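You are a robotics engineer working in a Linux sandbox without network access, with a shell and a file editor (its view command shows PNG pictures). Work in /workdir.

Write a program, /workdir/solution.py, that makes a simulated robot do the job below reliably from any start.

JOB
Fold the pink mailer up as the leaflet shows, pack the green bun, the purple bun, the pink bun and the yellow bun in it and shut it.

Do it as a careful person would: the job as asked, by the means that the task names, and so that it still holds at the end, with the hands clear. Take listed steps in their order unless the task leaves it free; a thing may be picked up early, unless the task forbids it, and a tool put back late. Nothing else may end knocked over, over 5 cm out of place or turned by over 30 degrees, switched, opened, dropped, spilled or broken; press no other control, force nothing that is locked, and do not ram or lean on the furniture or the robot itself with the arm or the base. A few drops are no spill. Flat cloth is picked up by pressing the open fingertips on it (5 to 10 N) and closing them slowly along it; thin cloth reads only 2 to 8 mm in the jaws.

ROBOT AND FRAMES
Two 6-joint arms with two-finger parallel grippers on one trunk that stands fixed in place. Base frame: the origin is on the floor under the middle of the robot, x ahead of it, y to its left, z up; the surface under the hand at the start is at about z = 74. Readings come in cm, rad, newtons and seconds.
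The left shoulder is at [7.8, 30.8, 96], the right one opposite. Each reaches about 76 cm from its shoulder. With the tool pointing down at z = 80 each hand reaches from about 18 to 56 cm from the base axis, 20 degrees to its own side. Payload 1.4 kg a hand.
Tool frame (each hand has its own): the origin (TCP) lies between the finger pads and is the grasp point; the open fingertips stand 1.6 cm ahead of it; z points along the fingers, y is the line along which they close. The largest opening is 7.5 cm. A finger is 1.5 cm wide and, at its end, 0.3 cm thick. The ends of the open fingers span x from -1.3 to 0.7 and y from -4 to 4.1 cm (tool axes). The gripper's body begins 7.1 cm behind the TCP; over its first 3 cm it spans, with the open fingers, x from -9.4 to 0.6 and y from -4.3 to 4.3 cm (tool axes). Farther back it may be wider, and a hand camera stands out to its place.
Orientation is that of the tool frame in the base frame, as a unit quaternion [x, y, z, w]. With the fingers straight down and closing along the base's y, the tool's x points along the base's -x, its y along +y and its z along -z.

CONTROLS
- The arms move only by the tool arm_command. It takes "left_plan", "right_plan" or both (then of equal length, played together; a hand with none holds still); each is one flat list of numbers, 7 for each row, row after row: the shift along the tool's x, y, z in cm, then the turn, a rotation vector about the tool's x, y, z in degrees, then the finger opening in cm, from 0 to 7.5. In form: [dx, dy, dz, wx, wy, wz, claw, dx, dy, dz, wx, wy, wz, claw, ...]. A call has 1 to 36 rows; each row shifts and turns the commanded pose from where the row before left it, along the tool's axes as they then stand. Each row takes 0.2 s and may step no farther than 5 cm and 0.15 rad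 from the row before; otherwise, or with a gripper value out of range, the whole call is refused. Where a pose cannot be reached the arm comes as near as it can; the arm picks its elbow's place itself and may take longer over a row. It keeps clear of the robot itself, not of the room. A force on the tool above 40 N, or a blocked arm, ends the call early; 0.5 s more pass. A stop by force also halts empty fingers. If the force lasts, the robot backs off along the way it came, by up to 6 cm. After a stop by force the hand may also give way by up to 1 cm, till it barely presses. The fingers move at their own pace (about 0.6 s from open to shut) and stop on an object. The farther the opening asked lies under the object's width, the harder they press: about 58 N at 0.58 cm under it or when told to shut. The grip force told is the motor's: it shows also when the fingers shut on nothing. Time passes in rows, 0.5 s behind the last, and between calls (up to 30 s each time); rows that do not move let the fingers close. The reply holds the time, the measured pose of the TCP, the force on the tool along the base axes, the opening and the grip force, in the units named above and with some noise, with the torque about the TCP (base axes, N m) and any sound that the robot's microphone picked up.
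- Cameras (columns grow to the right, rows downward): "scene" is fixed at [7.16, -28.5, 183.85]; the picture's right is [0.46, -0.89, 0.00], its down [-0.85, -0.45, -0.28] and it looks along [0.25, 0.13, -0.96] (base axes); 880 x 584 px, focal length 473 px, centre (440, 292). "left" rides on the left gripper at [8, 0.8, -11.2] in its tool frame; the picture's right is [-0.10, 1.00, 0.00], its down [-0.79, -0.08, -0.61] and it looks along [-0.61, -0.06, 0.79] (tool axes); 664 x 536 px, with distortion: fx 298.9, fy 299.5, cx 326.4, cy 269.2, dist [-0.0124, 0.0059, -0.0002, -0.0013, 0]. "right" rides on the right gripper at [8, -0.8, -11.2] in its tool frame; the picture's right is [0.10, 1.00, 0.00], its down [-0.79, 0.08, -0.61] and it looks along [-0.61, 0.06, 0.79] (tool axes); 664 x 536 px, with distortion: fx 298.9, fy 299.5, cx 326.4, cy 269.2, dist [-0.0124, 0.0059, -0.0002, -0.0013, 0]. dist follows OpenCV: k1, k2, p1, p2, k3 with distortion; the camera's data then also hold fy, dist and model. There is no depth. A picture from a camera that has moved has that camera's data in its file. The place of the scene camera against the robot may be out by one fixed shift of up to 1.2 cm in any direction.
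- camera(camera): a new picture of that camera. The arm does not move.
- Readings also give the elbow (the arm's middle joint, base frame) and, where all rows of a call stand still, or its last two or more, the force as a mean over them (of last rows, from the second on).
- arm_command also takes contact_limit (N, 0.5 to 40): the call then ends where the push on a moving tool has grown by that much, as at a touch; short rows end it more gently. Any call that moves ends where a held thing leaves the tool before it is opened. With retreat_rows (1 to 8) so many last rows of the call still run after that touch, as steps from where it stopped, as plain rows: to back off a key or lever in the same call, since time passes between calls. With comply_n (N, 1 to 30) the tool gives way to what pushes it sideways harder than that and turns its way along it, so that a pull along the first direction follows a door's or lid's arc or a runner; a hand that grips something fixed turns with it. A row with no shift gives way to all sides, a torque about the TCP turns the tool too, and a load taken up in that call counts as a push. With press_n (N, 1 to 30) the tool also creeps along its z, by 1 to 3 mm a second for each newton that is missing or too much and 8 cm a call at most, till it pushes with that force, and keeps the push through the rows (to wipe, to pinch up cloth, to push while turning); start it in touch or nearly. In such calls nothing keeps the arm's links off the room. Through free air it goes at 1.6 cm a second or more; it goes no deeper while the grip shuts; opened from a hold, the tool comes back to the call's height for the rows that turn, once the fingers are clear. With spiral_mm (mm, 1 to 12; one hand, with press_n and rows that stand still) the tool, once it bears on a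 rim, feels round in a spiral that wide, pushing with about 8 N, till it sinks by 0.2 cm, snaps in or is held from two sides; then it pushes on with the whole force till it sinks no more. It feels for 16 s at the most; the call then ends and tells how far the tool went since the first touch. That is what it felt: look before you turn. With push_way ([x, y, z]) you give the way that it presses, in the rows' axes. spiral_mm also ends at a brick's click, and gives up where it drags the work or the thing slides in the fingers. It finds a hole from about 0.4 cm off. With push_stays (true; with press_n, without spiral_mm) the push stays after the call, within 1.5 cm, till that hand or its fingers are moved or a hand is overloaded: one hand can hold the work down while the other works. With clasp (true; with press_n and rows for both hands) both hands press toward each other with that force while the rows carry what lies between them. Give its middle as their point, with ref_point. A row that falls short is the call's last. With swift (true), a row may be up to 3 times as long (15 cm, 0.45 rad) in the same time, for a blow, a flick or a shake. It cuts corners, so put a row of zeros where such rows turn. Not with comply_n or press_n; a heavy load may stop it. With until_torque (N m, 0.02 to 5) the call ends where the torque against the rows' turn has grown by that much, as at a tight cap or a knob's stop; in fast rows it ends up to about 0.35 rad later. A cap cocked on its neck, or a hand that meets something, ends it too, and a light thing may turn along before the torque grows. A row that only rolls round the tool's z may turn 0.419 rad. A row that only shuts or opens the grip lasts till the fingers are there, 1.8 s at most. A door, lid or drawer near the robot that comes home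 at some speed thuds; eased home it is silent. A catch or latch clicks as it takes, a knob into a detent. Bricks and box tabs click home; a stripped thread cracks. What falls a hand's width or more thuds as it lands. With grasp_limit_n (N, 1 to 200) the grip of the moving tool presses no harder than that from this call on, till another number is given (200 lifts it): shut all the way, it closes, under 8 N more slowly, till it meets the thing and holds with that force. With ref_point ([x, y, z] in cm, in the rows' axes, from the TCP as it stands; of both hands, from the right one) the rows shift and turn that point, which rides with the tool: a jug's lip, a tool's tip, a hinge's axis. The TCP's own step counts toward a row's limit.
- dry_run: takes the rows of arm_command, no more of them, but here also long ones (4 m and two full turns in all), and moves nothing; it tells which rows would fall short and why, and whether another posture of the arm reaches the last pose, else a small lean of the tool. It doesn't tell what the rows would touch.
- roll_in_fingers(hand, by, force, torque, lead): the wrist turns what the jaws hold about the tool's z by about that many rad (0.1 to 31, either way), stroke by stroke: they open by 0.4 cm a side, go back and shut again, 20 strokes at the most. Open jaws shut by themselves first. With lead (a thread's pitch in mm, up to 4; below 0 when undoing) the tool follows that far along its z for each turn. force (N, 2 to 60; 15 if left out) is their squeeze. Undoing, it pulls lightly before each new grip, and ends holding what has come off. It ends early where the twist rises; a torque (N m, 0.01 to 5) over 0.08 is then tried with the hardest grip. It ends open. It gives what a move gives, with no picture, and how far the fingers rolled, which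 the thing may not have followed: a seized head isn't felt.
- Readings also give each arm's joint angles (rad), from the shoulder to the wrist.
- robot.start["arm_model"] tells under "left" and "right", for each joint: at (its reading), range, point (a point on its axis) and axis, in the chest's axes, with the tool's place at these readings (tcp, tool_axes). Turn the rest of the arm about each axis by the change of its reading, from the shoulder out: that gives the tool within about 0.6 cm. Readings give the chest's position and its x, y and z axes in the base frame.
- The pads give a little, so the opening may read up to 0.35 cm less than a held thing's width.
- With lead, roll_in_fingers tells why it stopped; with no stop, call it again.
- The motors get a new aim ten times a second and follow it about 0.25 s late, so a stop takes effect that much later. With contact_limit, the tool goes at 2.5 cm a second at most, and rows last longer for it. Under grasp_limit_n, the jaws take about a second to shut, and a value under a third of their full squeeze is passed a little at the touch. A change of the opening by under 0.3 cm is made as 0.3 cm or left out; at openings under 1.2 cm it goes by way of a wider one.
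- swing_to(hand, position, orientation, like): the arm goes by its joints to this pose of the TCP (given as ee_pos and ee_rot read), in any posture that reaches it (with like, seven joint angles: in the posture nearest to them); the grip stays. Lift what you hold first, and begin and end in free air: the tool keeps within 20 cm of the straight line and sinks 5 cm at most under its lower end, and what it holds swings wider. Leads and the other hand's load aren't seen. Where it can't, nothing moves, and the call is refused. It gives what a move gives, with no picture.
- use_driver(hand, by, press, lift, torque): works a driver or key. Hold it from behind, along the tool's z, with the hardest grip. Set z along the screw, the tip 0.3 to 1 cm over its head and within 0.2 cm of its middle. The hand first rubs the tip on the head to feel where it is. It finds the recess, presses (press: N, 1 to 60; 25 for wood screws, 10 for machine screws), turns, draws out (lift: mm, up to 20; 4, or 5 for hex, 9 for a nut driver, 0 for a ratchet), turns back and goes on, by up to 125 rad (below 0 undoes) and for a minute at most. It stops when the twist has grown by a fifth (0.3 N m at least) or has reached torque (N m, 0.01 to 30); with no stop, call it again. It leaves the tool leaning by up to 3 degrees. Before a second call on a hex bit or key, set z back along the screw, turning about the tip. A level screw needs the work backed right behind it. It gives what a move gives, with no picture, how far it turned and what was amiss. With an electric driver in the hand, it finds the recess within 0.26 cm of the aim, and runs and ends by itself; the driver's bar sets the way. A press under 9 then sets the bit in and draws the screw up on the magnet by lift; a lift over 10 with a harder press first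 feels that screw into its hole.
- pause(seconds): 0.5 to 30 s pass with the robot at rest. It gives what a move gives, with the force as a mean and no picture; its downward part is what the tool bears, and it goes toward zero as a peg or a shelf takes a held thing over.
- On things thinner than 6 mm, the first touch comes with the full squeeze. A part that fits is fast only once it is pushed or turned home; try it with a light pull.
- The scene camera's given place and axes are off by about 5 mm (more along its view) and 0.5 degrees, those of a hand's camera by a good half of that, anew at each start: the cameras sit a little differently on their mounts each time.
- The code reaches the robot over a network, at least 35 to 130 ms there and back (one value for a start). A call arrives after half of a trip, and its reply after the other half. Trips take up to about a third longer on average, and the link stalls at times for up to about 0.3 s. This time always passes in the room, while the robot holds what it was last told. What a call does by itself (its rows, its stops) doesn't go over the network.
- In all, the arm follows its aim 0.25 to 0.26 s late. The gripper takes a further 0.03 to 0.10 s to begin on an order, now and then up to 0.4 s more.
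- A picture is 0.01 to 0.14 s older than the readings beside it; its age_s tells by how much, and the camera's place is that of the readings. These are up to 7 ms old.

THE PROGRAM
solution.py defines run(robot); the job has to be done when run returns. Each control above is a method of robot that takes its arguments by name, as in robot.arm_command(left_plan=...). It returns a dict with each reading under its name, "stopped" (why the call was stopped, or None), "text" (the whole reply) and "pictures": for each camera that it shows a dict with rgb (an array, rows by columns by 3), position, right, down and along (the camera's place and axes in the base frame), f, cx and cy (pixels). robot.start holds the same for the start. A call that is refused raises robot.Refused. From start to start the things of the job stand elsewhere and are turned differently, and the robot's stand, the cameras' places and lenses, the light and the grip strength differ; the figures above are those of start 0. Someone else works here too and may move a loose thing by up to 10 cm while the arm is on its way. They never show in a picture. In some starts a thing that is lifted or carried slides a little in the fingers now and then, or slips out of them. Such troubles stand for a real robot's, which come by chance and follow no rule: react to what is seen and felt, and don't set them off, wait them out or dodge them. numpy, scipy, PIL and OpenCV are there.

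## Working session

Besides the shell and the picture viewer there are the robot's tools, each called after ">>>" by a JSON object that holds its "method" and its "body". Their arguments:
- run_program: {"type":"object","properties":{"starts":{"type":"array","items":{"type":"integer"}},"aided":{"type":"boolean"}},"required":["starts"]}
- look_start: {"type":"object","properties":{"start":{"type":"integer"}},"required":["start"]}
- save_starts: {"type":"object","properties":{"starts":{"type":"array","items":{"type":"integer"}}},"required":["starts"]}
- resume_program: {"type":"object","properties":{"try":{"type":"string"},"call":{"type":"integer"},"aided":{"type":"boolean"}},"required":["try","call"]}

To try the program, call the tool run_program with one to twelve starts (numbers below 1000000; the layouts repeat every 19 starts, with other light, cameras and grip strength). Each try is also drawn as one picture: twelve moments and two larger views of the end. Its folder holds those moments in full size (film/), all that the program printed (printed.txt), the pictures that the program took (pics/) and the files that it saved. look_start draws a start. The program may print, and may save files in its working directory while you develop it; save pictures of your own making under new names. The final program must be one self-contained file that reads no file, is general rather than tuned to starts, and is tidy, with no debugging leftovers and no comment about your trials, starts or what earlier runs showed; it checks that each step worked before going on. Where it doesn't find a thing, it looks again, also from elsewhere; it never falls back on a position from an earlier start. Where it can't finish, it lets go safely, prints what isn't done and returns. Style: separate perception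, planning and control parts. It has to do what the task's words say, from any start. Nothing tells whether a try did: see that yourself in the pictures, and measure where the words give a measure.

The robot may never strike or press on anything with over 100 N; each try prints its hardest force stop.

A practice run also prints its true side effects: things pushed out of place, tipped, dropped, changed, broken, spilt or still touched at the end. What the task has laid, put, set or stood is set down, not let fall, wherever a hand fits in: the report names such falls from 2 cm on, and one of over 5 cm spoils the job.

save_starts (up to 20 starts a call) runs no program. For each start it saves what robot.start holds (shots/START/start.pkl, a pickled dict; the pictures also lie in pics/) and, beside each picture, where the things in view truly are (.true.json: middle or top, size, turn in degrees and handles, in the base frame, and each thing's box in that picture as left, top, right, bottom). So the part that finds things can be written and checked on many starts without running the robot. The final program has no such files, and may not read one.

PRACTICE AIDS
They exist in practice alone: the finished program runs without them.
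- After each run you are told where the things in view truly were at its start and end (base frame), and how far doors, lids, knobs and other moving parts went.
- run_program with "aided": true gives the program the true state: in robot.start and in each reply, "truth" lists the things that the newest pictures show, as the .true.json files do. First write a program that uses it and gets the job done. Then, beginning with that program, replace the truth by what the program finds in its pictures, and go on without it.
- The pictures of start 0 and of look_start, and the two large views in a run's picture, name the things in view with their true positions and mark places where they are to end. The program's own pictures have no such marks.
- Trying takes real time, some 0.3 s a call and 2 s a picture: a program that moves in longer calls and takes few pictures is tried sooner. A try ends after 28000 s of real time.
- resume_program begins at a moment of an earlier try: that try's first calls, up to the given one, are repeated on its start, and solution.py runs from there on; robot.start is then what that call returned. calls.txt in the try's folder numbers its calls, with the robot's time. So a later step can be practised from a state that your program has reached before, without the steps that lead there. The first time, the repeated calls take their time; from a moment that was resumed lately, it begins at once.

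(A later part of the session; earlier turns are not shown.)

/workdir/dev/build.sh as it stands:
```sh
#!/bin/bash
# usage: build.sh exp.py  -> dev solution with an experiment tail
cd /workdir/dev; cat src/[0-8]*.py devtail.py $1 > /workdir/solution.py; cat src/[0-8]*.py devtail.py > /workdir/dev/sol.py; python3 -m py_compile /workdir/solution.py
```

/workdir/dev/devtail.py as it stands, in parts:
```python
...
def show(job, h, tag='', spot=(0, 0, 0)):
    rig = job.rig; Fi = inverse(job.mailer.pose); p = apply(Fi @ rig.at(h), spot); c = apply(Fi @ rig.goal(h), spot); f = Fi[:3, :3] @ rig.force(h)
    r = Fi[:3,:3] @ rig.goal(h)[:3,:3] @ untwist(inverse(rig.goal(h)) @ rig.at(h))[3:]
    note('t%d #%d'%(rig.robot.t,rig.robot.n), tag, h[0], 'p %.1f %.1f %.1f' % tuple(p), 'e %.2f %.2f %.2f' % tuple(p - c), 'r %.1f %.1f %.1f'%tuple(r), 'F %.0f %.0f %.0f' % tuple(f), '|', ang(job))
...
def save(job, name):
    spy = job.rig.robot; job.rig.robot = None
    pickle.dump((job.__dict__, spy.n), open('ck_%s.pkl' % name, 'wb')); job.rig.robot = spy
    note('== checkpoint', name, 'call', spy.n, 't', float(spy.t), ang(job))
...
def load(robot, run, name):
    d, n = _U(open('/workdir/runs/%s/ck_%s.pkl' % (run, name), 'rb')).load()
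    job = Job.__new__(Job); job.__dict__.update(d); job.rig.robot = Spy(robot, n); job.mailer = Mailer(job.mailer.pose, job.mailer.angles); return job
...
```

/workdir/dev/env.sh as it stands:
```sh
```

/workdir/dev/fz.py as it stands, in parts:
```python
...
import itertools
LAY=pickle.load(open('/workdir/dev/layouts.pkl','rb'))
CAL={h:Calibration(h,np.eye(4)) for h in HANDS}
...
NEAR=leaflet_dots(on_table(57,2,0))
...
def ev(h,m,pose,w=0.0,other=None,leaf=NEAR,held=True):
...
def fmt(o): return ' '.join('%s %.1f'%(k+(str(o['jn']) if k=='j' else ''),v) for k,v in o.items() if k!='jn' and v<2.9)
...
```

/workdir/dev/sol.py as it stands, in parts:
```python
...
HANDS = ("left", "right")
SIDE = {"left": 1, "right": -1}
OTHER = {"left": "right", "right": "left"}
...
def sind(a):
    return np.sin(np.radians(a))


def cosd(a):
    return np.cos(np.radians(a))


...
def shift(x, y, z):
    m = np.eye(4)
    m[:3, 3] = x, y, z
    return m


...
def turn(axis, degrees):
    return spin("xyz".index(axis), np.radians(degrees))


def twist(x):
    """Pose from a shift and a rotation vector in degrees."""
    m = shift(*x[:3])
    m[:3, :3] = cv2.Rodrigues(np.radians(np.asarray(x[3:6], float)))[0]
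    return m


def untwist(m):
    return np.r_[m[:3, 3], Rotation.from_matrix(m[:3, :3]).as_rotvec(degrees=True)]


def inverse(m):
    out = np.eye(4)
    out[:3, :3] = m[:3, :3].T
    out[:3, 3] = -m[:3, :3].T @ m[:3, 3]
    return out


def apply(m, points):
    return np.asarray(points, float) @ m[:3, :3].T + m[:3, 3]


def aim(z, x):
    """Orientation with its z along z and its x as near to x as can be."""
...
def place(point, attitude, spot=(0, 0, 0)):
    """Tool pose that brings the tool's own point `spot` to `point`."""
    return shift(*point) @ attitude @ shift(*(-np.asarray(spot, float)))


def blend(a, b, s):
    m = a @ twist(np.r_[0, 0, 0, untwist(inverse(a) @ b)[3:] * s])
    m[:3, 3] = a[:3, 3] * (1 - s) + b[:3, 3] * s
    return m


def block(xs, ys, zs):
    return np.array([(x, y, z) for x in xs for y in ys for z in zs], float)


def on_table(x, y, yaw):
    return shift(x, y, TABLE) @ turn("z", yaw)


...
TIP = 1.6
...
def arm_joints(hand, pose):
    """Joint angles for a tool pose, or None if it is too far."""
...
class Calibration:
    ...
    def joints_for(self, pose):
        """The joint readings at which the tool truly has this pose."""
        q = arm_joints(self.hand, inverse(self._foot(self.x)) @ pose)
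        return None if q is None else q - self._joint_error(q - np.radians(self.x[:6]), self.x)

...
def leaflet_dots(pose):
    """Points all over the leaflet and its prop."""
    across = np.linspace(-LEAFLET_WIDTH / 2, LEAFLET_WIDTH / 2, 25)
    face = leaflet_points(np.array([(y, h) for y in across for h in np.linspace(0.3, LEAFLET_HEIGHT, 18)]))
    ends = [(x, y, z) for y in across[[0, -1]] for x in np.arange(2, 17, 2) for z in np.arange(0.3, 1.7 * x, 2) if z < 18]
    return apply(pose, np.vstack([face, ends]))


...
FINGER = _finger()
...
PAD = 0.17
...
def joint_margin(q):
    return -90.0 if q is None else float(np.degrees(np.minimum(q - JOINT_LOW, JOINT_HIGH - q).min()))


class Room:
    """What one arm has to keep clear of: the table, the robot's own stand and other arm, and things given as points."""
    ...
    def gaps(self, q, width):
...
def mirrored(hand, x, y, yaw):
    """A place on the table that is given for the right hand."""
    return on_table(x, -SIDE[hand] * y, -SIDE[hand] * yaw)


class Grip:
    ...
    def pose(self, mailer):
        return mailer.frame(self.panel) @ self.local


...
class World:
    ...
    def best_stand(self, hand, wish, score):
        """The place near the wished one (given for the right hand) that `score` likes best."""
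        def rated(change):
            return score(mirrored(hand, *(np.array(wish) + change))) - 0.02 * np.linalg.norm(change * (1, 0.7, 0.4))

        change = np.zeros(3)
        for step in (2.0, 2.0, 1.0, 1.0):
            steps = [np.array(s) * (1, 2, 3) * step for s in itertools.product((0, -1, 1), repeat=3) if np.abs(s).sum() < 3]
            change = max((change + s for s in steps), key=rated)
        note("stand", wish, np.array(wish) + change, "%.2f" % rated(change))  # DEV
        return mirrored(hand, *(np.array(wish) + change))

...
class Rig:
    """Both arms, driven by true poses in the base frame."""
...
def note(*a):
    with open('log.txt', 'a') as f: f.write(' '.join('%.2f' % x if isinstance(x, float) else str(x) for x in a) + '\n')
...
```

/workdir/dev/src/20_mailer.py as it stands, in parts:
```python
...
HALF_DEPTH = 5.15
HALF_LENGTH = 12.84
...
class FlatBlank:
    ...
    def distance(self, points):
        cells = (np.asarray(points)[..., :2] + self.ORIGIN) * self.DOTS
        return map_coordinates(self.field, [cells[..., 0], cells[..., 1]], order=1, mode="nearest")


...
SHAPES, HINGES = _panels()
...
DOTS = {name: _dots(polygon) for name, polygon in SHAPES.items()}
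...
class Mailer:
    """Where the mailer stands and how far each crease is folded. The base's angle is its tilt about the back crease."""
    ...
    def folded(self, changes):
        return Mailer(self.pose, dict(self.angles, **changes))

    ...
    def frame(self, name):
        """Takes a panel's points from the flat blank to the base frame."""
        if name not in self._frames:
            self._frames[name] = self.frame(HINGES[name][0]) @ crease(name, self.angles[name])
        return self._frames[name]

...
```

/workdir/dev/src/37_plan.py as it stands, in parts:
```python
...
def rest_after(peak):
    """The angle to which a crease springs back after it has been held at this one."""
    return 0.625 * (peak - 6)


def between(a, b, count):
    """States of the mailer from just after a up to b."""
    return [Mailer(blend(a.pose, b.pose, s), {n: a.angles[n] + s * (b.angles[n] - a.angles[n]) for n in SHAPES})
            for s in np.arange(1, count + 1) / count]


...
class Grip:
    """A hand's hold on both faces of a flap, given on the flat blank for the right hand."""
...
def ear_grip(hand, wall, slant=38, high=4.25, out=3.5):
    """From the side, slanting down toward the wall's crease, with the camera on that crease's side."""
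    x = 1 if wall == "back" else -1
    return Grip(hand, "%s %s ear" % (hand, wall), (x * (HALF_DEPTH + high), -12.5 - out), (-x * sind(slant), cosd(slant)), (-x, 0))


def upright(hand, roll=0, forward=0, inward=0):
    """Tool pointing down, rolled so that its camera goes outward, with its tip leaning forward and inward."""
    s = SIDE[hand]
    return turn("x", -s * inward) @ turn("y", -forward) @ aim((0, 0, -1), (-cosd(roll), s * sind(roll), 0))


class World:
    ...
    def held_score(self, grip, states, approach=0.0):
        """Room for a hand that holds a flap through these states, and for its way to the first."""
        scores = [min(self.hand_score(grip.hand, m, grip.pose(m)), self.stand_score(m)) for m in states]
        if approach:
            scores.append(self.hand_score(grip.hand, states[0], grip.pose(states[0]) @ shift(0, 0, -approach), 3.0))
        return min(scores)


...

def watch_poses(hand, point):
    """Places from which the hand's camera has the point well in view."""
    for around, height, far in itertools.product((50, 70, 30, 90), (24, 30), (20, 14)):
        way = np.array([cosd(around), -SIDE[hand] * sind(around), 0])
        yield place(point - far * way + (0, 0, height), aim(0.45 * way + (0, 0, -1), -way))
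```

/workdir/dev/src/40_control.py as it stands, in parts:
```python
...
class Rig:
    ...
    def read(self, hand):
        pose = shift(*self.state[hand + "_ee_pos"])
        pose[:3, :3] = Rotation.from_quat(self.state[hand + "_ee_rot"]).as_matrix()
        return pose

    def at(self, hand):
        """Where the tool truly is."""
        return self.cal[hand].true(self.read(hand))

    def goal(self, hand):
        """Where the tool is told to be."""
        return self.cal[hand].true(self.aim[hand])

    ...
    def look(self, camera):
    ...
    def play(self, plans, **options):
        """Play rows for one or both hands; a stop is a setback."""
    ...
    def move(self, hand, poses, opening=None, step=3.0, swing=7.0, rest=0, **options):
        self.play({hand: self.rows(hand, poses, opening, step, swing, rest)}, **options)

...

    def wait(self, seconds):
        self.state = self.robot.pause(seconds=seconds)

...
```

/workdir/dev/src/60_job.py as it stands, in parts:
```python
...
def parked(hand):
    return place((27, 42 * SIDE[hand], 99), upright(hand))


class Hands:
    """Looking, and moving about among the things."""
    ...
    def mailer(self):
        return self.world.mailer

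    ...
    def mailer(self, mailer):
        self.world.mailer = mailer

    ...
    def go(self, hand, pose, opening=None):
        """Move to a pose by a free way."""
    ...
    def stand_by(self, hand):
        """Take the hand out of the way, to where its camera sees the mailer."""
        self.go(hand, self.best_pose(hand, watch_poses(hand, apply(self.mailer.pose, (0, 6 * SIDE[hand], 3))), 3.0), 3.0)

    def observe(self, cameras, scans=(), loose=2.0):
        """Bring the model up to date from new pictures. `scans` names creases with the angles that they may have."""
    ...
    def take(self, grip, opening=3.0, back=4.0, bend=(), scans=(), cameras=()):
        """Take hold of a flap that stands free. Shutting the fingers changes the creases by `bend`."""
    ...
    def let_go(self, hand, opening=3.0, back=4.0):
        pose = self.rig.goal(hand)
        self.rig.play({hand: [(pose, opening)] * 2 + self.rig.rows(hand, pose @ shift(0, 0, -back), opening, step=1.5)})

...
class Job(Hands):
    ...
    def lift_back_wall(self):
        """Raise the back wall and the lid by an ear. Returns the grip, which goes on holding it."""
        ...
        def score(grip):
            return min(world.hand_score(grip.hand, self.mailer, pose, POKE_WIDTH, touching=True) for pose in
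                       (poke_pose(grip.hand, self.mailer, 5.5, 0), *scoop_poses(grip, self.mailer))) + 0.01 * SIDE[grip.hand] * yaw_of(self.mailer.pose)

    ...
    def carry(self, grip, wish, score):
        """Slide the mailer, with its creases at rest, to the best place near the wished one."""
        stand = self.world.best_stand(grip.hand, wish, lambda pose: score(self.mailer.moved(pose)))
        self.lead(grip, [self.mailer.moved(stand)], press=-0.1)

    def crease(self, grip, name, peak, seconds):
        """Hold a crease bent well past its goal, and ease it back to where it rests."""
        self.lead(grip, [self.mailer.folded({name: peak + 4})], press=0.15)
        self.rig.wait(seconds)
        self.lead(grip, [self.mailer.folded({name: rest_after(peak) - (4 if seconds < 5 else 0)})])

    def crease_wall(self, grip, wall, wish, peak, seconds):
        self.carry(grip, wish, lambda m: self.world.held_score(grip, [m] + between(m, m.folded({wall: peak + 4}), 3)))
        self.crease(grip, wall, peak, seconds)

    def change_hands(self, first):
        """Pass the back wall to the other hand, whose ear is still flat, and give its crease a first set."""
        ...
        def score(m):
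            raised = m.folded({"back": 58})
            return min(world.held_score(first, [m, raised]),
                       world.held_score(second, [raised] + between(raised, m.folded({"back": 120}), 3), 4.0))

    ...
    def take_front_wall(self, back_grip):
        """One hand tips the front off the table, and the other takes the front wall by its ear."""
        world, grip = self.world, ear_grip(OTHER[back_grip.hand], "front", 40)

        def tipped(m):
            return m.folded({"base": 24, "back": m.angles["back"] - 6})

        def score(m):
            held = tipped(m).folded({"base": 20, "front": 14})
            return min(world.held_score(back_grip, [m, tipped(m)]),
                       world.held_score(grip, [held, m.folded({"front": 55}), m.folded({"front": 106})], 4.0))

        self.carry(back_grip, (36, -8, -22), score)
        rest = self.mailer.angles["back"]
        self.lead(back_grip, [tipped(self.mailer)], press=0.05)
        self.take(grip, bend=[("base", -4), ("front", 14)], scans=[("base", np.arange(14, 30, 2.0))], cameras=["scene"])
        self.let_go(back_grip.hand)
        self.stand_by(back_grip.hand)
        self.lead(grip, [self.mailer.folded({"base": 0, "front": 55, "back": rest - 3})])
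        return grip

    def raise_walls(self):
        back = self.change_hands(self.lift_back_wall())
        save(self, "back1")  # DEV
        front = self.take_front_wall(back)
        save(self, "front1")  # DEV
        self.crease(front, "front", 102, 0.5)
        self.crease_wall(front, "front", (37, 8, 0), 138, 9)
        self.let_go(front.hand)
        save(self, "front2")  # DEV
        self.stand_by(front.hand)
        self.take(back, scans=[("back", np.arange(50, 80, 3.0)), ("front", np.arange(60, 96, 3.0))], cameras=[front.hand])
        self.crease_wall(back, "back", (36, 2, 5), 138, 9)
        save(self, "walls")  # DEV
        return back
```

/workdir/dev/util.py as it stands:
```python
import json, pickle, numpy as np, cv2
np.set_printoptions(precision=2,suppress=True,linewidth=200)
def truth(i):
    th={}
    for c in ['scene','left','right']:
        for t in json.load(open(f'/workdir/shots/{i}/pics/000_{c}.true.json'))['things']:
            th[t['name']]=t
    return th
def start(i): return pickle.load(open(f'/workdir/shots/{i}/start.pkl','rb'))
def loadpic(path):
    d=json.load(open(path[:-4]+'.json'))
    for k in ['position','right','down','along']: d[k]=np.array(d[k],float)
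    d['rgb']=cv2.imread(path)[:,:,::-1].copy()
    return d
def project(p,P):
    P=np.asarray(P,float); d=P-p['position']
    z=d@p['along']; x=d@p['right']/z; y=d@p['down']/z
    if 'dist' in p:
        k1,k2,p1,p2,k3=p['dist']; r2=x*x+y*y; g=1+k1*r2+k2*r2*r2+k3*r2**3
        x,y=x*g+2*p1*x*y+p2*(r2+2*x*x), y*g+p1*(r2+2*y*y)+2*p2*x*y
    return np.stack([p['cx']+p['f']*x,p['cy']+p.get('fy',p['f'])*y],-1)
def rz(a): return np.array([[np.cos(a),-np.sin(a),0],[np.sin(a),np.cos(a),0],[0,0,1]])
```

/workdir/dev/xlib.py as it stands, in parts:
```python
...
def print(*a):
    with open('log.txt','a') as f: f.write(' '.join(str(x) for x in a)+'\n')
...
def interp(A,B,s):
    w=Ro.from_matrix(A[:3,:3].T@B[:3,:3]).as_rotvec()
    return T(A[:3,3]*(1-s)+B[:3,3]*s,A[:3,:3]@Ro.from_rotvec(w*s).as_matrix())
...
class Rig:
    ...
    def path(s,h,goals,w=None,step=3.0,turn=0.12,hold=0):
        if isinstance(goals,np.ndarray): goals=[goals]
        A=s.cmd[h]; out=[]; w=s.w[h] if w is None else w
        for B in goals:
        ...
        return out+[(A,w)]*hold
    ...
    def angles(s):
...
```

```bash
cd /workdir/dev; . env.sh; cat > /tmp/f2.py <<'E'
from fz import *
from scipy.optimize import differential_evolution
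import sys
TIPC=block((-1.3,0.65),(-0.47,0.47),[TIP])
def att(head,elev,roll):
    return turn('z',head)@aim((cosd(elev),0,-sind(elev)),(-1,0,-1))@turn('z',roll)
def push_pose(m,panel,wall,A,r,h):
    x=1 if wall=='back' else -1
    F=m.frame(panel); n=F[:3,2]; R=m.pose@A
    pts=TIPC@R[:3,:3].T; lead=(pts@n).max(); c=pts.mean(0)
    p=apply(F,(x*(HALF_DEPTH+h),-12.5-r,0))-n*(lead-c@n)
    return place(p,shift(*-R[:3,3])@R,(-0.325,0,TIP))
def evalp(wall,P,stand,extra,verbose=False,r=3.2,h=2.0):
    panel='right %s ear'%wall; worst_=9
    for a in (-15,20,50,80,105,130,152):
        s=max(a,0)/152; K=np.array(P).reshape(3,3); A=att(*[np.interp(s,(0,0.5,1),K[:,i]) for i in range(3)])
        m=Mailer(on_table(*stand),dict({'front':83,'back':80},**extra,**{panel:a})); p=push_pose(m,panel,wall,A,r,h)
        m=m.folded({panel:max(a,0)})
        q=CAL['right'].joints_for(p); j=joint_margin(q)
        if j<-20: worst_=min(worst_,j/10); continue
        d=np.vstack([apply(m.frame(n),DOTS[n]) for n in SHAPES if n not in (panel,'base','right outer','right inner','right top') and 'left' not in n])
        g=Room(CAL['right'],np.vstack([d,NEAR]),None).gaps(q,1.01)
        e=apply(inverse(p),apply(m.frame(panel),DOTS[panel])); e=e[e[:,2]<-0.5]; e[:,1]=np.maximum(np.abs(e[:,1])-PAD,0.01)
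        g['ear']=(FINGER.distance(e).min() if len(e) else 2)+0.6; g['hand']+=0.5; g['j']=j/12; g['table']+=0.2
        if verbose: print(a,' '.join('%s %.1f'%kv for kv in g.items()),np.degrees(q).round())
        worst_=min(worst_,*g.values())
    return worst_
if __name__=='__main__':
    wall=sys.argv[1]; extra={'right back ear':88} if wall=='front' else {}
    def f(P): 
        K=np.array(P).reshape(3,3)
        return -min(evalp(wall,P,st,extra) for st in ((35,0,0),))+0.0008*np.abs(np.diff(K,axis=0)).sum()
    res=differential_evolution(f,[(-30,150),(35,90),(-130,130)]*3,maxiter=40,popsize=8,seed=1,polish=False,tol=0)
    print(wall,res.x.round(),res.fun); evalp(wall,res.x,(35,0,0),extra,True)
E
(timeout 280 python3 /tmp/f2.py back > /tmp/o1 2>&1 & timeout 280 python3 /tmp/f2.py front > /tmp/o2 2>&1; wait); cat /tmp/o1 /tmp/o2
```

```text
back [ 99.  45.  97.  66.  37. -53.  42.  54. -72.] -0.6055476690678957
-15 table 1.2 stand 16.0 hand 1.3 arm 7.1 ear 1.3 j 3.6 [ 3. 54. 88. 43. 46. -1.]
20 table 1.3 stand 13.9 hand 0.8 arm 7.3 ear 1.0 j 3.4 [  4.  42. 107.  27.  43. -28.]
50 table 1.9 stand 11.2 hand 0.8 arm 6.5 ear 0.9 j 3.4 [  7.  27. 134.  -3.  44. -63.]
80 table 1.8 stand 4.5 hand 1.4 arm 7.7 ear 2.6 j 1.7 [ 14.  25. 155. -38.  52. -91.]
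105 table 1.9 stand 5.3 hand 0.9 arm 8.4 ear 2.6 j 1.6 [ 23.  22. 155. -38.  66. -85.]
130 table 2.0 stand 6.2 hand 0.9 arm 7.1 ear 2.6 j 2.0 [ 31.  21. 151. -31.  79. -80.]
152 table 1.9 stand 6.7 hand 1.1 arm 5.9 ear 2.3 j 2.6 [ 36.  23. 143. -22.  86. -77.]
front [ 81.  36. -28.  92.  41.  -6.  88.  42.  49.] -0.7665389069640967
-15 table 1.1 stand 2.4 hand 2.3 arm 11.4 ear 1.4 j 0.9 [  8.  18. 164. -23.  39. -91.]
20 table 1.4 stand 5.4 hand 3.0 arm 9.2 ear 0.9 j 1.7 [  6.  19. 154.  -8.  39. -92.]
50 table 1.7 stand 7.9 hand 2.7 arm 6.9 ear 2.6 j 2.4 [  8.  21. 145.   3.  41. -89.]
80 table 1.9 stand 10.3 hand 2.4 arm 4.5 ear 2.6 j 3.1 [ 11.  23. 138.   9.  42. -80.]
105 table 1.8 stand 11.4 hand 1.7 arm 3.5 ear 2.3 j 3.3 [ 13.  25. 135.   6.  43. -57.]
130 table 1.7 stand 8.1 hand 1.2 arm 2.6 ear 2.1 j 3.4 [ 15.  27. 135.   2.  44. -34.]
152 table 1.6 stand 5.7 hand 0.8 arm 2.2 ear 1.3 j 3.4 [ 16.  28. 134.  -1.  45. -16.]
```

```bash
cd /workdir/dev; . env.sh; cat > /tmp/f3.py <<'E'
import sys; sys.path.insert(0,'/tmp')
from f2 import *
wall=sys.argv[1]; extra={'right back ear':88} if wall=='front' else {}
def ex(P):
    a=np.array(P[:3]); b=np.array(P[3:]); return np.r_[a,(a+b)/2,b]
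def f(P): 
    return -min(evalp(wall,ex(P),st,extra) for st in ((35,0,0),))+0.002*np.abs(np.array(P[:3])-P[3:]).sum()
for rr in ((20,130),(-130,20)):
    res=differential_evolution(f,[(0,150),(33,90),rr]*2,maxiter=25,popsize=8,seed=1,polish=False,tol=0)
    print(wall,res.x.round(),res.fun); evalp(wall,ex(res.x),(35,0,0),extra,True)
E
(timeout 280 python3 /tmp/f3.py back > /tmp/o1 2>&1 & timeout 280 python3 /tmp/f3.py front > /tmp/o2 2>&1; wait); cat /tmp/o1 /tmp/o2
```

```text
back [119.  50. 108.  49.  51. 118.] -1.033655646859415
-15 table 1.2 stand 18.2 hand 1.6 arm 2.1 ear 1.7 j 1.7 [  7.  65.  65.  67.  54. -10.]
20 table 1.5 stand 15.8 hand 1.2 arm 6.1 ear 1.2 j 2.9 [ 5. 55. 84. 53. 52.  0.]
50 table 1.8 stand 12.3 hand 1.2 arm 7.1 ear 1.4 j 4.1 [  4.  44. 104.  33.  51.  18.]
80 table 2.0 stand 9.7 hand 1.3 arm 6.3 ear 2.6 j 4.2 [  5.  36. 122.  13.  52.  39.]
105 table 2.1 stand 8.6 hand 1.3 arm 5.0 ear 3.1 j 3.5 [  8.  31. 133.  -4.  56.  58.]
130 table 2.0 stand 8.9 hand 1.4 arm 4.0 ear 2.7 j 2.9 [ 12.  29. 140. -18.  63.  77.]
152 table 1.8 stand 8.0 hand 1.2 arm 3.7 ear 2.4 j 2.2 [ 16.  29. 144. -26.  70.  92.]
back [ 32.  44. -63.  60.  46. -63.] -0.37797212325157586
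-15 table 1.2 stand 4.0 hand 1.6 arm 6.4 ear 0.5 j 2.0 [ 26.  28. 151. -45.  85. -68.]
20 table 1.4 stand 4.4 hand 1.9 arm 7.8 ear 0.4 j 1.8 [ 24.  26. 154. -45.  82. -71.]
50 table 1.7 stand 4.8 hand 1.3 arm 8.8 ear 0.4 j 1.5 [ 24.  23. 156. -44.  78. -76.]
80 table 1.9 stand 5.3 hand 0.9 arm 9.0 ear 0.5 j 1.5 [ 26.  21. 157. -41.  75. -79.]
105 table 2.0 stand 5.5 hand 0.7 arm 8.6 ear 2.6 j 1.6 [ 27.  21. 156. -39.  73. -81.]
130 table 1.9 stand 5.6 hand 0.9 arm 7.1 ear 2.6 j 1.9 [ 28.  22. 152. -35.  71. -84.]
152 table 1.8 stand 5.7 hand 1.1 arm 5.5 ear 2.2 j 2.2 [ 27.  24. 148. -31.  68. -88.]
front [ 46.  64. 115.  68.  46.  94.] -0.857251660321441
-15 table 1.5 stand 1.0 hand 2.3 arm 10.8 ear 1.4 j 1.0 [ 16.  11. 163. -17.  77.  88.]
20 table 1.8 stand 2.4 hand 2.4 arm 9.6 ear 1.0 j 1.4 [ 12.  14. 158. -16.  73.  79.]
50 table 1.9 stand 2.7 hand 2.5 arm 8.6 ear 1.4 j 1.7 [ 10.  17. 154. -16.  69.  70.]
80 table 2.0 stand 2.8 hand 2.3 arm 7.5 ear 1.6 j 2.0 [ 10.  21. 151. -17.  64.  62.]
105 table 2.0 stand 2.7 hand 1.8 arm 6.4 ear 1.6 j 2.2 [ 11.  23. 149. -19.  61.  57.]
130 table 2.0 stand 2.3 hand 1.4 arm 5.4 ear 1.6 j 2.3 [ 13.  25. 148. -22.  59.  53.]
152 table 1.9 stand 1.6 hand 1.0 arm 4.9 ear 1.1 j 2.3 [ 14.  27. 148. -24.  56.  49.]
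front [ 84.  40. -35.  95.  33.   0.] -0.9450207876262378
-15 table 1.1 stand 1.8 hand 2.5 arm 10.7 ear 1.2 j 1.1 [  10.   15.  162.  -16.   43. -101.]
20 table 1.3 stand 4.5 hand 3.0 arm 9.2 ear 1.1 j 1.3 [   7.   18.  155.   -6.   41. -102.]
50 table 1.6 stand 6.8 hand 2.8 arm 7.5 ear 2.6 j 1.6 [  7.  21. 148.  -1.  39. -98.]
80 table 1.7 stand 8.7 hand 2.1 arm 5.8 ear 2.6 j 2.2 [  9.  24. 143.   1.  37. -91.]
105 table 1.8 stand 9.7 hand 2.1 arm 4.2 ear 2.7 j 2.8 [ 11.  25. 140.   1.  37. -85.]
130 table 1.7 stand 10.1 hand 1.9 arm 3.0 ear 1.4 j 2.8 [ 13.  27. 139.   0.  35. -78.]
152 table 1.4 stand 9.9 hand 1.2 arm 2.2 ear 1.2 j 2.7 [ 15.  28. 139.  -1.  35. -72.]
```

```bash
cd /workdir/dev; . env.sh; python3 - <<'E'
p='src/37_plan.py'; s=open(p).read()
s=s.replace('''def upright(hand,''','''def wall_grip(hand):
    """From above on the front wall, toward the hand's own end."""
    return Grip(hand, "front", (-HALF_DEPTH - 4.9, -8.0), (cosd(8), sind(8)), (0, -1))


def upright(hand,''')
s=s.replace('''def watch_poses(''','''EAR_PUSH = {"back": ((110, 50), (50, 50)), "front": ((55, 58), (70, 47))}
SHUT_TIPS = block((-1.3, 0.65), (-0.47, 0.47), [TIP])


def handed(hand, pose):
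    """A pose that is given for the right hand, mirrored for the left."""
    flip = np.diag([1, -SIDE[hand], 1, 1])
    return flip @ pose @ flip


def ear_push_pose(hand, mailer, wall, angle):
    """The shut fingertips on an ear's outer face, low down, with the ear folded by this angle."""
    ear, share = "%s %s ear" % (hand, wall), np.clip(angle / 150, 0, 1)
    heading, slope = (1 - share, share) @ np.array(EAR_PUSH[wall])
    attitude = mailer.pose @ handed(hand, turn("z", heading) @ aim((cosd(slope), 0, -sind(slope)), (0, 0, -1)) @ turn("z", 108))
    attitude[:3, 3] = 0
    frame, middle = mailer.folded({ear: angle}).frame(ear), SHUT_TIPS.mean(0)
    ahead = (apply(attitude, SHUT_TIPS - middle) @ frame[:3, 2]).max()
    spot = ((HALF_DEPTH + 2.0) * (1 if wall == "back" else -1), SIDE[hand] * (12.5 + 3.2), -ahead)
    return place(apply(frame, spot), attitude, middle)


def end_state(hand, mailer, outer, rolled):
    """The mailer with one end's outer wall raised and its inner wall rolled over by so much in all."""
    return mailer.folded({hand + " outer": outer, hand + " top": rolled / 2, hand + " inner": rolled / 2})


def end_push_row(hand, mailer, outer, rolled, reach, lean, along=-0.5):
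    """The shut fingertips under the inner wall, `reach` beyond its crease."""
    s = SIDE[hand]
    point = apply(inverse(mailer.pose) @ end_state(hand, mailer, outer, rolled).frame(hand + " inner"), (along, s * (19.8 + reach), 0))
    return mailer.pose @ place(point, upright(hand, 0, 28, lean), (-0.3, -s * 0.47, TIP)), 0.0


def roll_row(hand, mailer, rolled, reach=3.2, low=4.3, along=-0.5):
    """One fingertip on the inner wall and the other on the upright outer wall."""
    s = SIDE[hand]
    inner = apply(inverse(mailer.pose) @ end_state(hand, mailer, 90, rolled).frame(hand + " inner"), (along, s * (19.8 + reach), 0))
    inward, up = HALF_LENGTH - s * inner[1], max(inner[2] - low, 0)
    lean = np.degrees(np.arctan2(up, inward))
    span = np.hypot(inward, up) - 0.3 * sind(lean)
    return mailer.pose @ place(inner, upright(hand, 0, 28, lean), (-0.3, -s * (span / 2 + 0.3 * sind(lean)), TIP)), span


def watch_poses(''')
open(p,'w').write(s)
p='src/40_control.py'; s=open(p).read()
s=s.replace('''    def wait(self''','''    def insist(self, hand, pose, most=1.5):
        """Lead the goal beyond the pose till the soft arm is there in spite of what pushes it back."""
        for _ in range(3):
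            miss = pose[:3, 3] - self.at(hand)[:3, 3]
            lead = self.goal(hand)[:3, 3] + miss - pose[:3, 3]
            if np.linalg.norm(miss) < 0.15:
                return
            self.move(hand, shift(*lead * min(1, most / np.linalg.norm(lead))) @ pose)

    def follow(self, hand, rows, step=1.0, swing=5.0, **options):
        """Pass through the rows (pose, opening), changing the opening evenly on the way."""
        fine, (last, width) = [], (self.goal(hand), self.opening[hand])
        for pose, opening in rows:
            change = untwist(inverse(last) @ pose)
            count = int(max(np.linalg.norm(change[:3]) / step, np.linalg.norm(change[3:]) / swing, abs(opening - width) / step)) + 1
            fine += [(blend(last, pose, s), width + s * (opening - width)) for s in np.arange(1, count + 1) / count]
            last, width = pose, opening
        self.play({hand: fine}, **options)

    def wait(self''')
open(p,'w').write(s)
p='src/60_job.py'; s=open(p).read()
a=s.index('    def raise_walls(')
s=s[:a]+'''    def raise_walls(self):
        back = self.change_hands(self.lift_back_wall())
        save(self, "back1")  # DEV
        front = self.take_front_wall(back)
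        save(self, "front1")  # DEV
        self.finish_walls(front, back)

    def finish_walls(self, front, back):
        world = self.world
        self.crease(front, "front", 102, 0.5)
        self.crease_wall(front, "front", (37, 8, 0), 140, 9)
        self.carry(front, (36, 0, -3), lambda m: min(
            world.held_score(front, [m], 4.0), world.held_score(back, [m] + between(m, m.folded({"back": 144}), 3), 4.0)))
        self.let_go(front.hand)
        save(self, "front2")  # DEV
        self.stand_by(front.hand)
        self.take(back, scans=[("back", np.arange(45, 80, 3.0)), ("front", np.arange(60, 96, 3.0))], cameras=[front.hand])
        self.crease(back, "back", 140, 9)
        self.carry(back, (36, 0, 0), lambda m: world.held_score(back, [m], 4.0))
        self.let_go(back.hand)
        self.stand_by(back.hand)
        self.observe([*HANDS, "scene"], [("back", np.arange(60, 100, 3.0))])
        save(self, "walls")  # DEV

    def steady(self, hand):
        """Hold the mailer down by its front wall."""
        grip = wall_grip(hand)
        self.take(grip, 3.5, 4.5)
        self.lead(grip, [self.mailer], press=0.7)
        return grip

    def release(self, grip):
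        self.lead(grip, [self.mailer])
        self.let_go(grip.hand, 3.5, 4.5)
        self.stand_by(grip.hand)

    def fold_ear(self, hand, wall, peak=152):
        rig, ear = self.rig, "%s %s ear" % (hand, wall)

        def sweep(first, last):
            return [(ear_push_pose(hand, self.mailer, wall, a), 0.0) for a in np.linspace(first, last, int(abs(last - first) / 12) + 2)]

        self.go(hand, ear_push_pose(hand, self.mailer, wall, self.mailer.angles[ear] - 20) @ shift(0, 0, -4), 0.0)
        self.observe([hand])
        rows = sweep(self.mailer.angles[ear] - 20, peak)
        rig.follow(hand, [(rows[0][0] @ shift(0, 0, -4), 0.0)] + rows)
        show(self, hand, "ear pushed")  # DEV
        rig.insist(hand, rows[-1][0])
        rig.look(hand)  # DEV
        show(self, hand, "ear insisted")  # DEV
        rig.wait(5)
        rows = sweep(peak, 62)
        rig.follow(hand, rows + [(rows[-1][0] @ shift(0, 0, -5), 0.0)], step=1.5, swing=7)
        self.mailer = self.mailer.folded({ear: rest_after(peak)})
        self.observe([hand], [(ear, np.arange(40, 112, 3.0))])

    def raise_end(self, grip):
        """Tip the mailer so that the other hand gets under its end flap, and push that flap upright."""
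        rig, hand = self.rig, OTHER[grip.hand]
        flat = self.mailer
        self.lead(grip, [flat.folded({"base": 18})])
        under = end_push_row(hand, flat, 4, 0, 4.4, 60, -3.0)[0]
        self.go(hand, under @ shift(0, 0, -4), 0.0)
        self.observe([hand], [("base", np.arange(10, 24, 2.0))])
        rig.move(hand, under, step=1.5)
        rig.look(hand)  # DEV
        rig.follow(hand, [end_push_row(hand, flat, 18, 4, 4.2, 60, -3.0)])
        self.lead(grip, [flat], press=0.7)
        rig.look(hand)  # DEV
        show(self, hand, "under")  # DEV
        rig.follow(hand, [end_push_row(hand, flat, a, a / 2.5, 4.2 - a / 90, 60, -3.0 + a / 30) for a in (30, 45, 60, 75)]
                   + [roll_row(hand, flat, 50)])
        rig.look(hand)  # DEV
        show(self, hand, "upright")  # DEV

    def roll_end(self, hand):
        rig = self.rig
        for rolled in ((65, 80, 95), (110, 125), (140, 155), (170,)):
            rig.follow(hand, [roll_row(hand, self.mailer, a) for a in rolled], step=0.7)
            rig.look(hand)  # DEV
            show(self, hand, "rolled %d w %.2f" % (rolled[-1], rig.width(hand)))  # DEV
        rig.follow(hand, [(roll_row(hand, self.mailer, 180)[0], 0.0)], grasp_limit_n=30)
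        rig.look(hand)  # DEV
        show(self, hand, "squeezed w %.2f" % rig.width(hand))  # DEV
'''
s=s.replace('''m.angles["back"] - 6})''','''m.angles["back"] - 9})''').replace('"back": rest - 3})','"back": rest - 11})')
open(p,'w').write(s)
E
cat > x1.py <<'E'
@guarded
def run(robot):
    job=load(robot,'030_start10','front1')
    job.mailer=job.mailer.folded({'back':57})
    job.finish_walls(ear_grip('right','front',40),ear_grip('left','back'))
    g=job.steady('right'); job.fold_ear('left','back'); job.fold_ear('left','front'); save(job,'ears1')
    job.stand_by('left'); job.release(g); g=job.steady('left'); job.fold_ear('right','back'); job.fold_ear('right','front'); save(job,'ears2')
E
./build.sh x1.py; cat > /tmp/f1.py <<'E'
from fz import *
for h in HANDS:
  m=Mailer(on_table(36,0,0),{'front':83,'back':81,'left back ear':88,'right back ear':88,'left front ear':88,'right front ear':88})
  g=wall_grip(OTHER[h]); o=(g.pose(m),0)
  print('holder',fmt(ev(OTHER[h],m,g.pose(m))),'|',fmt(ev(OTHER[h],m.folded({'base':18}),g.pose(m.folded({'base':18})))))
  for wall in ('back','front'):
    for a in (-20,60,152):
        k=m.folded({h+' front ear':0,h+' '+wall+' ear':max(a,0)}); print(wall,a,fmt(ev(h,k,ear_push_pose(h,k,wall,a),0,o)))
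  for a in (4,18,45,75):
    p,w=end_push_row(h,m,a,a/2.5,4.2,60,-3); print('end',a,fmt(ev(h,end_state(h,m,a,a/2.5),p,w,o)))
  for a in (50,80,110,140,170,180):
    p,w=roll_row(h,m,a); print('roll',a,'%.1f'%w,apply(inverse(m.pose),p[:3,3]),fmt(ev(h,end_state(h,m,90,a),p,w,o)))
E
python3 /tmp/f1.py
```

```text
holder  | 
back -20 table 1.3 hand 1.4 arm 0.8 j4 2.9
back 60 table 2.0 hand 0.9
back 152 table 2.0 hand 0.5
front -20 table 1.5 stand -0.4 hand 0.5 j3 1.4
front 60 table 2.0 hand 1.1 j3 2.7
front 152 table 1.9 hand 0.4
end 4 table -0.1 stand -0.1 j5 2.5
end 18 stand -0.1 hand -0.3 j5 2.6
end 45 stand -0.1 hand 0.7 j3 2.0
end 75 stand -0.1 j3 1.4
roll 50 5.3 [-1.52 12.71  7.24] stand 2.4 hand 2.1 j3 2.0
roll 80 4.7 [-1.52 12.01  6.83] stand 2.4 hand 1.3 j3 2.3
roll 110 3.8 [-1.52 11.61  6.23] stand 2.4 hand 1.0
roll 140 2.8 [-1.52 11.45  5.58] stand 2.4 hand 0.2 other arm -0.8
roll 170 1.4 [-1.52 12.16  4.65] stand 2.4 hand 0.2 other arm -0.4
roll 180 0.8 [-1.52 12.44  4.52] table 2.8 stand 2.4 hand 0.7 other arm -0.1
holder  | 
back -20 table 1.3 hand 1.4 j4 2.9
back 60 table 2.0 hand 0.9
back 152 table 2.0 hand 0.5
front -20 table 1.5 stand -0.4 hand 0.5 j3 1.4
front 60 table 2.0 hand 1.1 j3 2.7
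front 152 table 1.9 hand 0.4
end 4 table -0.1 stand -0.1 j5 2.5
end 18 stand -0.1 hand -0.3 j5 2.6
end 45 stand -0.1 hand 0.7 j3 2.0
end 75 stand -0.1 j3 1.4
roll 50 5.3 [ -1.52 -12.71   7.24] stand 2.4 hand 2.1 j3 2.0
roll 80 4.7 [ -1.52 -12.01   6.83] stand 2.4 hand 1.2 j3 2.3
roll 110 3.8 [ -1.52 -11.61   6.23] stand 2.4 hand 1.0
roll 140 2.8 [ -1.52 -11.45   5.58] stand 2.4 hand 0.2 other arm -0.8
roll 170 1.4 [ -1.52 -12.16   4.65] stand 2.4 hand 0.2 other arm -0.4
roll 180 0.8 [ -1.52 -12.44   4.52] table 2.8 stand 2.4 hand 0.7 other arm -0.1
```

```bash
cd /workdir/dev; . env.sh; sed -i 's/(-HALF_DEPTH - 4.9, -8.0), (cosd(8), sind(8))/(-HALF_DEPTH - 4.9, -9.3), (cosd(10), sind(10))/' src/37_plan.py; sed -i 's/self.carry(back, (36, 0, 0)/self.carry(back, (38, 0, 0)/' src/60_job.py
cat >> x1.py <<'E'
    job.raise_end(g); save(job,'up1')
    job.roll_end('right'); save(job,'roll1')
    job.let_go('right',3.5,6); job.observe(['right'],[]); 
E
./build.sh x1.py
```

```text
(no output)
```

>>> {"method": "resume_program", "body": {"try": "030_start10", "call": 62, "aided": true}}

```text
start 10: the program ran to its end; ended at 145 s after 9 calls; force stops 0; side effects: none; picture: runs/031_start10/film.png
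truly, at the start (base frame, cm): pink mailer middle [41.0, 1.7, 74.1], turned -106.0 degrees; green bun middle [75.7, 27.8, 76.0], turned 62.0 degrees; pink mailer inside top [41.4, 1.6, 74.3], turned -106.0 degrees; purple bun middle [49.6, 37.4, 76.0], turned -148.0 degrees; pink bun middle [64.3, -37.5, 76.0], turned -14.0 degrees; yellow bun middle [57.8, -24.8, 76.0], turned -115.0 degrees; pink mailer right front ear middle [29.1, -10.2, 74.1], turned to -0.0 degrees (shut 90.0, open 0.0); pink mailer right outer wall middle [36.6, -13.7, 74.1], turned to -0.0 degrees (shut 90.0, open 0.0); pink mailer right wall top middle [35.6, -17.0, 74.1], turned to -0.0 degrees (shut 90.0, open 0.0); pink mailer right inner wall middle [34.7, -20.3, 74.1], turned to -0.0 degrees (shut 90.0, open 0.0); pink mailer front wall middle [33.1, 4.0, 74.1], turned to 0.0 degrees (shut 90.0, open 0.0); pink mailer left front ear middle [37.3, 18.1, 74.1], turned to -0.0 degrees (shut 90.0, open 0.0); pink mailer right back ear middle [44.8, -14.7, 74.1], turned to 0.0 degrees (shut 90.0, open 0.0); pink mailer left outer wall middle [45.5, 17.1, 74.1], turned to -0.0 degrees (shut 90.0, open 0.0); pink mailer back wall middle [49.0, -0.6, 74.1], turned to -0.0 degrees (shut 90.0, open 0.0); pink mailer left wall top middle [46.4, 20.4, 74.1], turned to -0.0 degrees (shut 90.0, open 0.0)
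truly, at the end (base frame, cm): pink mailer middle [35.1, -9.8, 74.1], turned -90.0 degrees; green bun middle [75.7, 27.8, 76.0], turned 62.0 degrees; pink mailer inside top [35.5, -9.8, 74.3], turned -90.0 degrees; purple bun middle [49.6, 37.4, 76.0], turned -148.0 degrees; pink bun middle [64.3, -37.5, 76.0], turned -14.0 degrees; yellow bun middle [57.8, -24.8, 76.0], turned -115.0 degrees; pink mailer right front ear middle [29.4, -24.6, 77.1], turned to -1.3 degrees (shut 90.0, open 0.0); pink mailer right wall top middle [35.0, -29.3, 74.2], turned to 1.2 degrees (shut 90.0, open 0.0); pink mailer right outer wall middle [35.0, -25.8, 74.2], turned to 0.5 degrees (shut 90.0, open 0.0); pink mailer right inner wall middle [35.0, -32.7, 74.4], turned to 1.0 degrees (shut 90.0, open 0.0); pink mailer right back ear middle [41.2, -24.5, 77.1], turned to 20.4 degrees (shut 90.0, open 0.0); pink mailer front wall middle [29.5, -9.8, 77.3], turned to 82.4 degrees (shut 90.0, open 0.0); pink mailer right lid wing middle [46.4, -23.9, 83.5], turned to 0.0 degrees (shut 90.0, open 0.0); pink mailer back wall middle [42.0, -9.9, 76.8], turned to 56.4 degrees (shut 90.0, open 0.0); pink mailer lid middle [46.5, -9.9, 83.5], turned to -0.4 degrees (shut 90.0, open 0.0); pink mailer tuck flap middle [50.8, -9.9, 90.0], turned to -0.0 degrees (shut 90.0, open 0.0)
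truly, parts that move: pink mailer right front ear turns from 90 (shut) to 0 (open) degrees: -0 at the start, -4.9 to 1.2 on the way, -1.3 at the end; pink mailer right outer wall turns from 90 (shut) to 0 (open) degrees: -0 at the start, -0 to 3.7 on the way, 0.5 at the end; pink mailer right wall top turns from 90 (shut) to 0 (open) degrees: -0 at the start, -0 to 1.3 on the way, 1.2 at the end; pink mailer right inner wall turns from 90 (shut) to 0 (open) degrees: -0 at the start, -0 to 1.1 on the way, 1 at the end; pink mailer front wall turns from 90 (shut) to 0 (open) degrees: 0 at the start, 0 to 139.4 on the way, 82.4 at the end; pink mailer left front ear turns from 90 (shut) to 0 (open) degrees: -0 at the start, -6.7 to 1.8 on the way, -1.1 at the end; pink mailer right back ear turns from 90 (shut) to 0 (open) degrees: 0 at the start, 0 to 35 on the way, 20.4 at the end; pink mailer left outer wall turns from 90 (shut) to 0 (open) degrees: -0 at the start, -0 to 1.2 on the way, 0.3 at the end
```

```bash
cd /workdir; d=$(ls -d runs/* | tail -1); grep -v '^cal' $d/log.txt
```

```text
t115 #63 led w 0.20 r p -3.1 -15.7 4.3 e 0.82 0.26 0.23 r 1.4 -3.2 0.3 F -1 -0 3 | (37.7 9.8 29 tilt2) bw=56.9 fw=101.8 llw=-1.3 rbe=20.4 rfe=-1.2 riw=1.0 row=1.6 rwt=1.0
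t119 #65 led w 0.20 r p -7.6 -15.8 3.7 e -0.13 0.17 -0.02 r 0.5 -0.4 0.2 F -0 -1 0 | (36.9 9.2 28) bw=57.4 fw=55.5 lfe=1.2 llw=-1.3 rbe=20.4 riw=1.0 rwt=0.9
stand (37, 8, 0) [37. 10.  0.] 0.93
t121 #66 led w 0.20 r p -7.6 -15.9 3.9 e -0.09 0.08 0.06 r 0.5 0.0 0.7 F -0 0 -0 | (38.0 10.1 1 tilt1) bw=57.3 fw=54.6 lfe=1.2 rbe=20.4 riw=1.0 rwt=0.9
t126 #67 led w 0.24 r p -1.5 -15.6 3.5 e 0.15 0.39 1.08 r 1.8 0.3 -1.0 F 1 -1 9 | (38.8 10.3 0 tilt5) bw=57.5 fw=138.4 lfe=-2.9 rbe=20.4 rfe=-2.2 riw=1.0 row=1.5 rwt=1.3
t138 #69 led w 0.20 r p -5.7 -15.9 4.4 e -0.13 0.12 0.06 r 0.7 0.1 0.5 F 1 -1 2 | (37.8 10.1 2) bw=57.5 fw=83.8 lfe=-1.1 rbe=20.4 rfe=-1.1 riw=1.0 row=0.8 rwt=1.3
stand (36, 0, -3) [ 34. -10.  -3.] -1.07
t142 #70 led w 0.20 r p -5.5 -15.9 4.6 e 0.09 0.07 0.15 r 0.7 0.0 -0.2 F -0 0 0 | (35.1 -9.8 0 tilt1) bw=56.3 fw=82.4 rbe=20.4 rfe=-2.3 riw=1.0 rwt=1.2
  !! call 71 ['right hand out of reach, approached as far as the arm can: row 5 (row 5: joint 6 at its end (1 is at the shoulder); short by 1.4 cm and 0.0 rad)']
== checkpoint front2 call 71 t 144.70 (35.1 -9.8 0) bw=56.4 fw=82.4 rbe=20.4 rfe=-1.3 riw=1.0 rwt=1.2
best pose right 1 1.49
no way right 19.29 {'table': np.float64(16.963989822482944), 'stand': np.float64(12.473953464508071), 'hand': 3.0, 'arm': 20.974207691505885, 'other arm': 34.825072130010014} {'table': np.float64(4.418899098116668), 'stand': np.float64(3.963664368112359), 'hand': np.float64(1.5359253290377577), 'arm': 14.061924785274346, 'other arm': 44.45116815642134}
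Traceback (most recent call last):
  File "solution.py", line 1671, in run
    try: f(robot)
         ~^^^^^^^
  File "solution.py", line 1700, in run
    job.finish_walls(ear_grip('right','front',40),ear_grip('left','back'))
    ~~~~~~~~~~~~~~~~^^^^^^^^^^^^^^^^^^^^^^^^^^^^^^^^^^^^^^^^^^^^^^^^^^^^^^
  File "solution.py", line 1553, in finish_walls
    self.stand_by(front.hand)
    ~~~~~~~~~~~~~^^^^^^^^^^^^
  File "solution.py", line 1358, in stand_by
    self.go(hand, self.best_pose(hand, watch_poses(hand, apply(self.mailer.pose, (0, 6 * SIDE[hand], 3))), 3.0), 3.0)
    ~~~~~~~^^^^^^^^^^^^^^^^^^^^^^^^^^^^^^^^^^^^^^^^^^^^^^^^^^^^^^^^^^^^^^^^^^^^^^^^^^^^^^^^^^^^^^^^^^^^^^^^^^^^^^^^^^
  File "solution.py", line 1346, in go
    raise Setback("no free way for the %s hand" % hand)
solmod.Setback: no free way for the right hand
```

```bash
cd /workdir/dev; . env.sh; cat > fake.py <<'E'
"""Ideal kinematic stand-in for the robot: finds planning failures without the simulator."""
import sys, pickle, types, traceback
import sol
from sol import *
import util
LAY=pickle.load(open('/workdir/dev/layouts.pkl','rb'))
LOG=[]
def fnote(*a): LOG.append(' '.join('%.2f'%x if isinstance(x,float) else str(x) for x in a))
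sol.note=fnote; sol.show=lambda *a,**k:None; sol.save=lambda job,name:fnote('==',name,'t %.0f'%job.rig.robot.t); sol.report=lambda *a:None
class Fake:
    Refused=RuntimeError
    def __init__(s,i):
        s.start=util.start(i%19); s.st=dict(s.start); s.t=0; s.n=0; s.pose={}
        for h in HANDS:
            p=shift(*s.st[h+'_ee_pos']); p[:3,:3]=Rotation.from_quat(s.st[h+'_ee_rot']).as_matrix(); s.pose[h]=p
    def arm_command(s,**k):
        for h in HANDS:
            if h+'_plan' not in k: continue
            R=np.reshape(k[h+'_plan'],(-1,7)); worst=99
            for r in R:
                if np.linalg.norm(r[:3])>5 or (np.linalg.norm(r[3:6])>8.59) or not 0<=r[6]<=7.5: fnote('!! bad row',r)
                s.pose[h]=s.pose[h]@twist(r); worst=min(worst,joint_margin(arm_joints(h,s.pose[h])))
            if worst<2: fnote('!! joint margin',h,worst,[f.name for f in traceback.extract_stack()[-7:-2]])
            s.st[h+'_ee_pos']=s.pose[h][:3,3]; s.st[h+'_ee_rot']=Rotation.from_matrix(s.pose[h][:3,:3]).as_quat(); s.st[h+'_width']=max(R[-1,6],0.2)
        s.t+=0.2*len(R)+0.6; s.n+=1; s.st['stopped']=None; s.st['text']=''; return dict(s.st)
    def pause(s,seconds): s.t+=seconds; return dict(s.st)
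def make(i,buns=True):
    job=Job(Fake(i)); box,leaf,edge=LAY[i%19]
    for c in job.rig.cal.values(): c.x[:]=0
    job.mailer=Mailer(box if np.ndim(box)==2 else on_table(*box)); job.world.leaflet=leaflet_dots(leaf); job.world.table_edge=edge
    if buns:
        for n,t in util.truth(i%19).items():
            if n.endswith(' bun') and 'goal' not in n: job.world.buns[n.split()[0]]=on_table(t['centre'][0],t['centre'][1],t['yaw'])
    job.rig.play({h: job.rig.rows(h, parked(h), 7.5, step=4) for h in HANDS})
    return job
def fobserve(self,cameras,scans=(),**k):
    for n,a in scans:
        if n.endswith('back ear') and max(a)<40: self.mailer=self.mailer.folded({n:13})
    self.rig.robot.pics=getattr(self.rig.robot,'pics',0)+len(cameras)
Hands.observe=fobserve
Rig.look=lambda s,c:None
Rig.touch_down=lambda s,h,p:(s.move(h,p),0.0)[1]
def attempt(i,f,buns=False,verbose=False):
    LOG.clear(); t=time.time(); job=make(i,buns)
    try: f(job); res='ok'
    except Exception as e: res='FAIL '+repr(e)+' '+' '.join(x.name for x in traceback.extract_tb(e.__traceback__)[2:]); 
    low=[l for l in LOG if l.startswith(('!!','no way')) or (l.startswith(('stand','best pose')) and float(l.split()[-1])<0.3)]
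    print(i,res,'t %.0f calls %d cpu %.0f'%(job.rig.robot.t,job.rig.robot.n,time.time()-t))
    for l in (LOG if verbose else low): print('    ',l[:230])
    return job
E
python3 - <<'E'
p='src/37_plan.py'; s=open(p).read()
s=s.replace("for step in (2.0, 2.0, 1.0, 1.0):","for step in (4.0, 2.0, 2.0, 1.0, 1.0):")
s=s.replace('''note("stand", wish, np.array(wish) + change, "%.2f" % rated(change))''','''note("stand", np.array(wish), np.array(wish) + change, "%.2f" % score(mirrored(hand, *(np.array(wish) + change))))''')
open(p,'w').write(s)
p='src/60_job.py'; s=open(p).read()
s=s.replace('''min(
            world.held_score(front, [m], 4.0), world.held_score(back, [m] + between(m, m.folded({"back": 144}), 3), 4.0)))''','''min(world.held_score(grip, [m], 4.0) for grip in (front, back)))''')
s=s.replace('''self.crease(back, "back", 140, 9)''','''self.crease_wall(back, "back", (36, 2, 5), 140, 9)''')
open(p,'w').write(s)
E
./build.sh x1.py; cat > /tmp/k1.py <<'E'
from fake import *
def f(job):
    job.raise_walls()
    g=job.steady('right'); job.fold_ear('left','back'); job.fold_ear('left','front')
    job.stand_by('left'); job.release(g); g=job.steady('left'); job.fold_ear('right','back'); job.fold_ear('right','front')
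    job.raise_end(g); job.roll_end('right')
for i in map(int,sys.argv[1:]): attempt(i,f,verbose=len(sys.argv)==2)
E
python3 /tmp/k1.py 10
```

```text
10 ok t 243 calls 85 cpu 6
     best pose left 2 1.48
     best pose left 0 1.50
     stand [ 41.    1.7 -16. ] [ 41.    1.7 -16. ] 1.16
     stand [35 -6  8] [35. -6.  8.] 1.17
     best pose right 1 1.49
     == back1 t 63
     stand [ 36  -8 -22] [ 36. -12. -28.] 0.73
     !! joint margin left -2.70 ['attempt', 'f', 'raise_walls', 'take_front_wall', 'let_go']
     best pose left 1 1.46
     !! joint margin left -1.12 ['f', 'raise_walls', 'take_front_wall', 'stand_by', 'go']
     == front1 t 84
     stand [37  8  0] [38.  8.  0.] 0.83
     stand [36  0 -3] [35. -2.  3.] 1.17
     == front2 t 112
     best pose right 0 1.50
     stand [36  2  5] [35.  0.  5.] 0.32
     stand [38  0  0] [38.  0.  0.] 1.17
     best pose left 0 1.50
     == walls t 143
     best pose left 0 1.50
     best pose right 0 1.50
```

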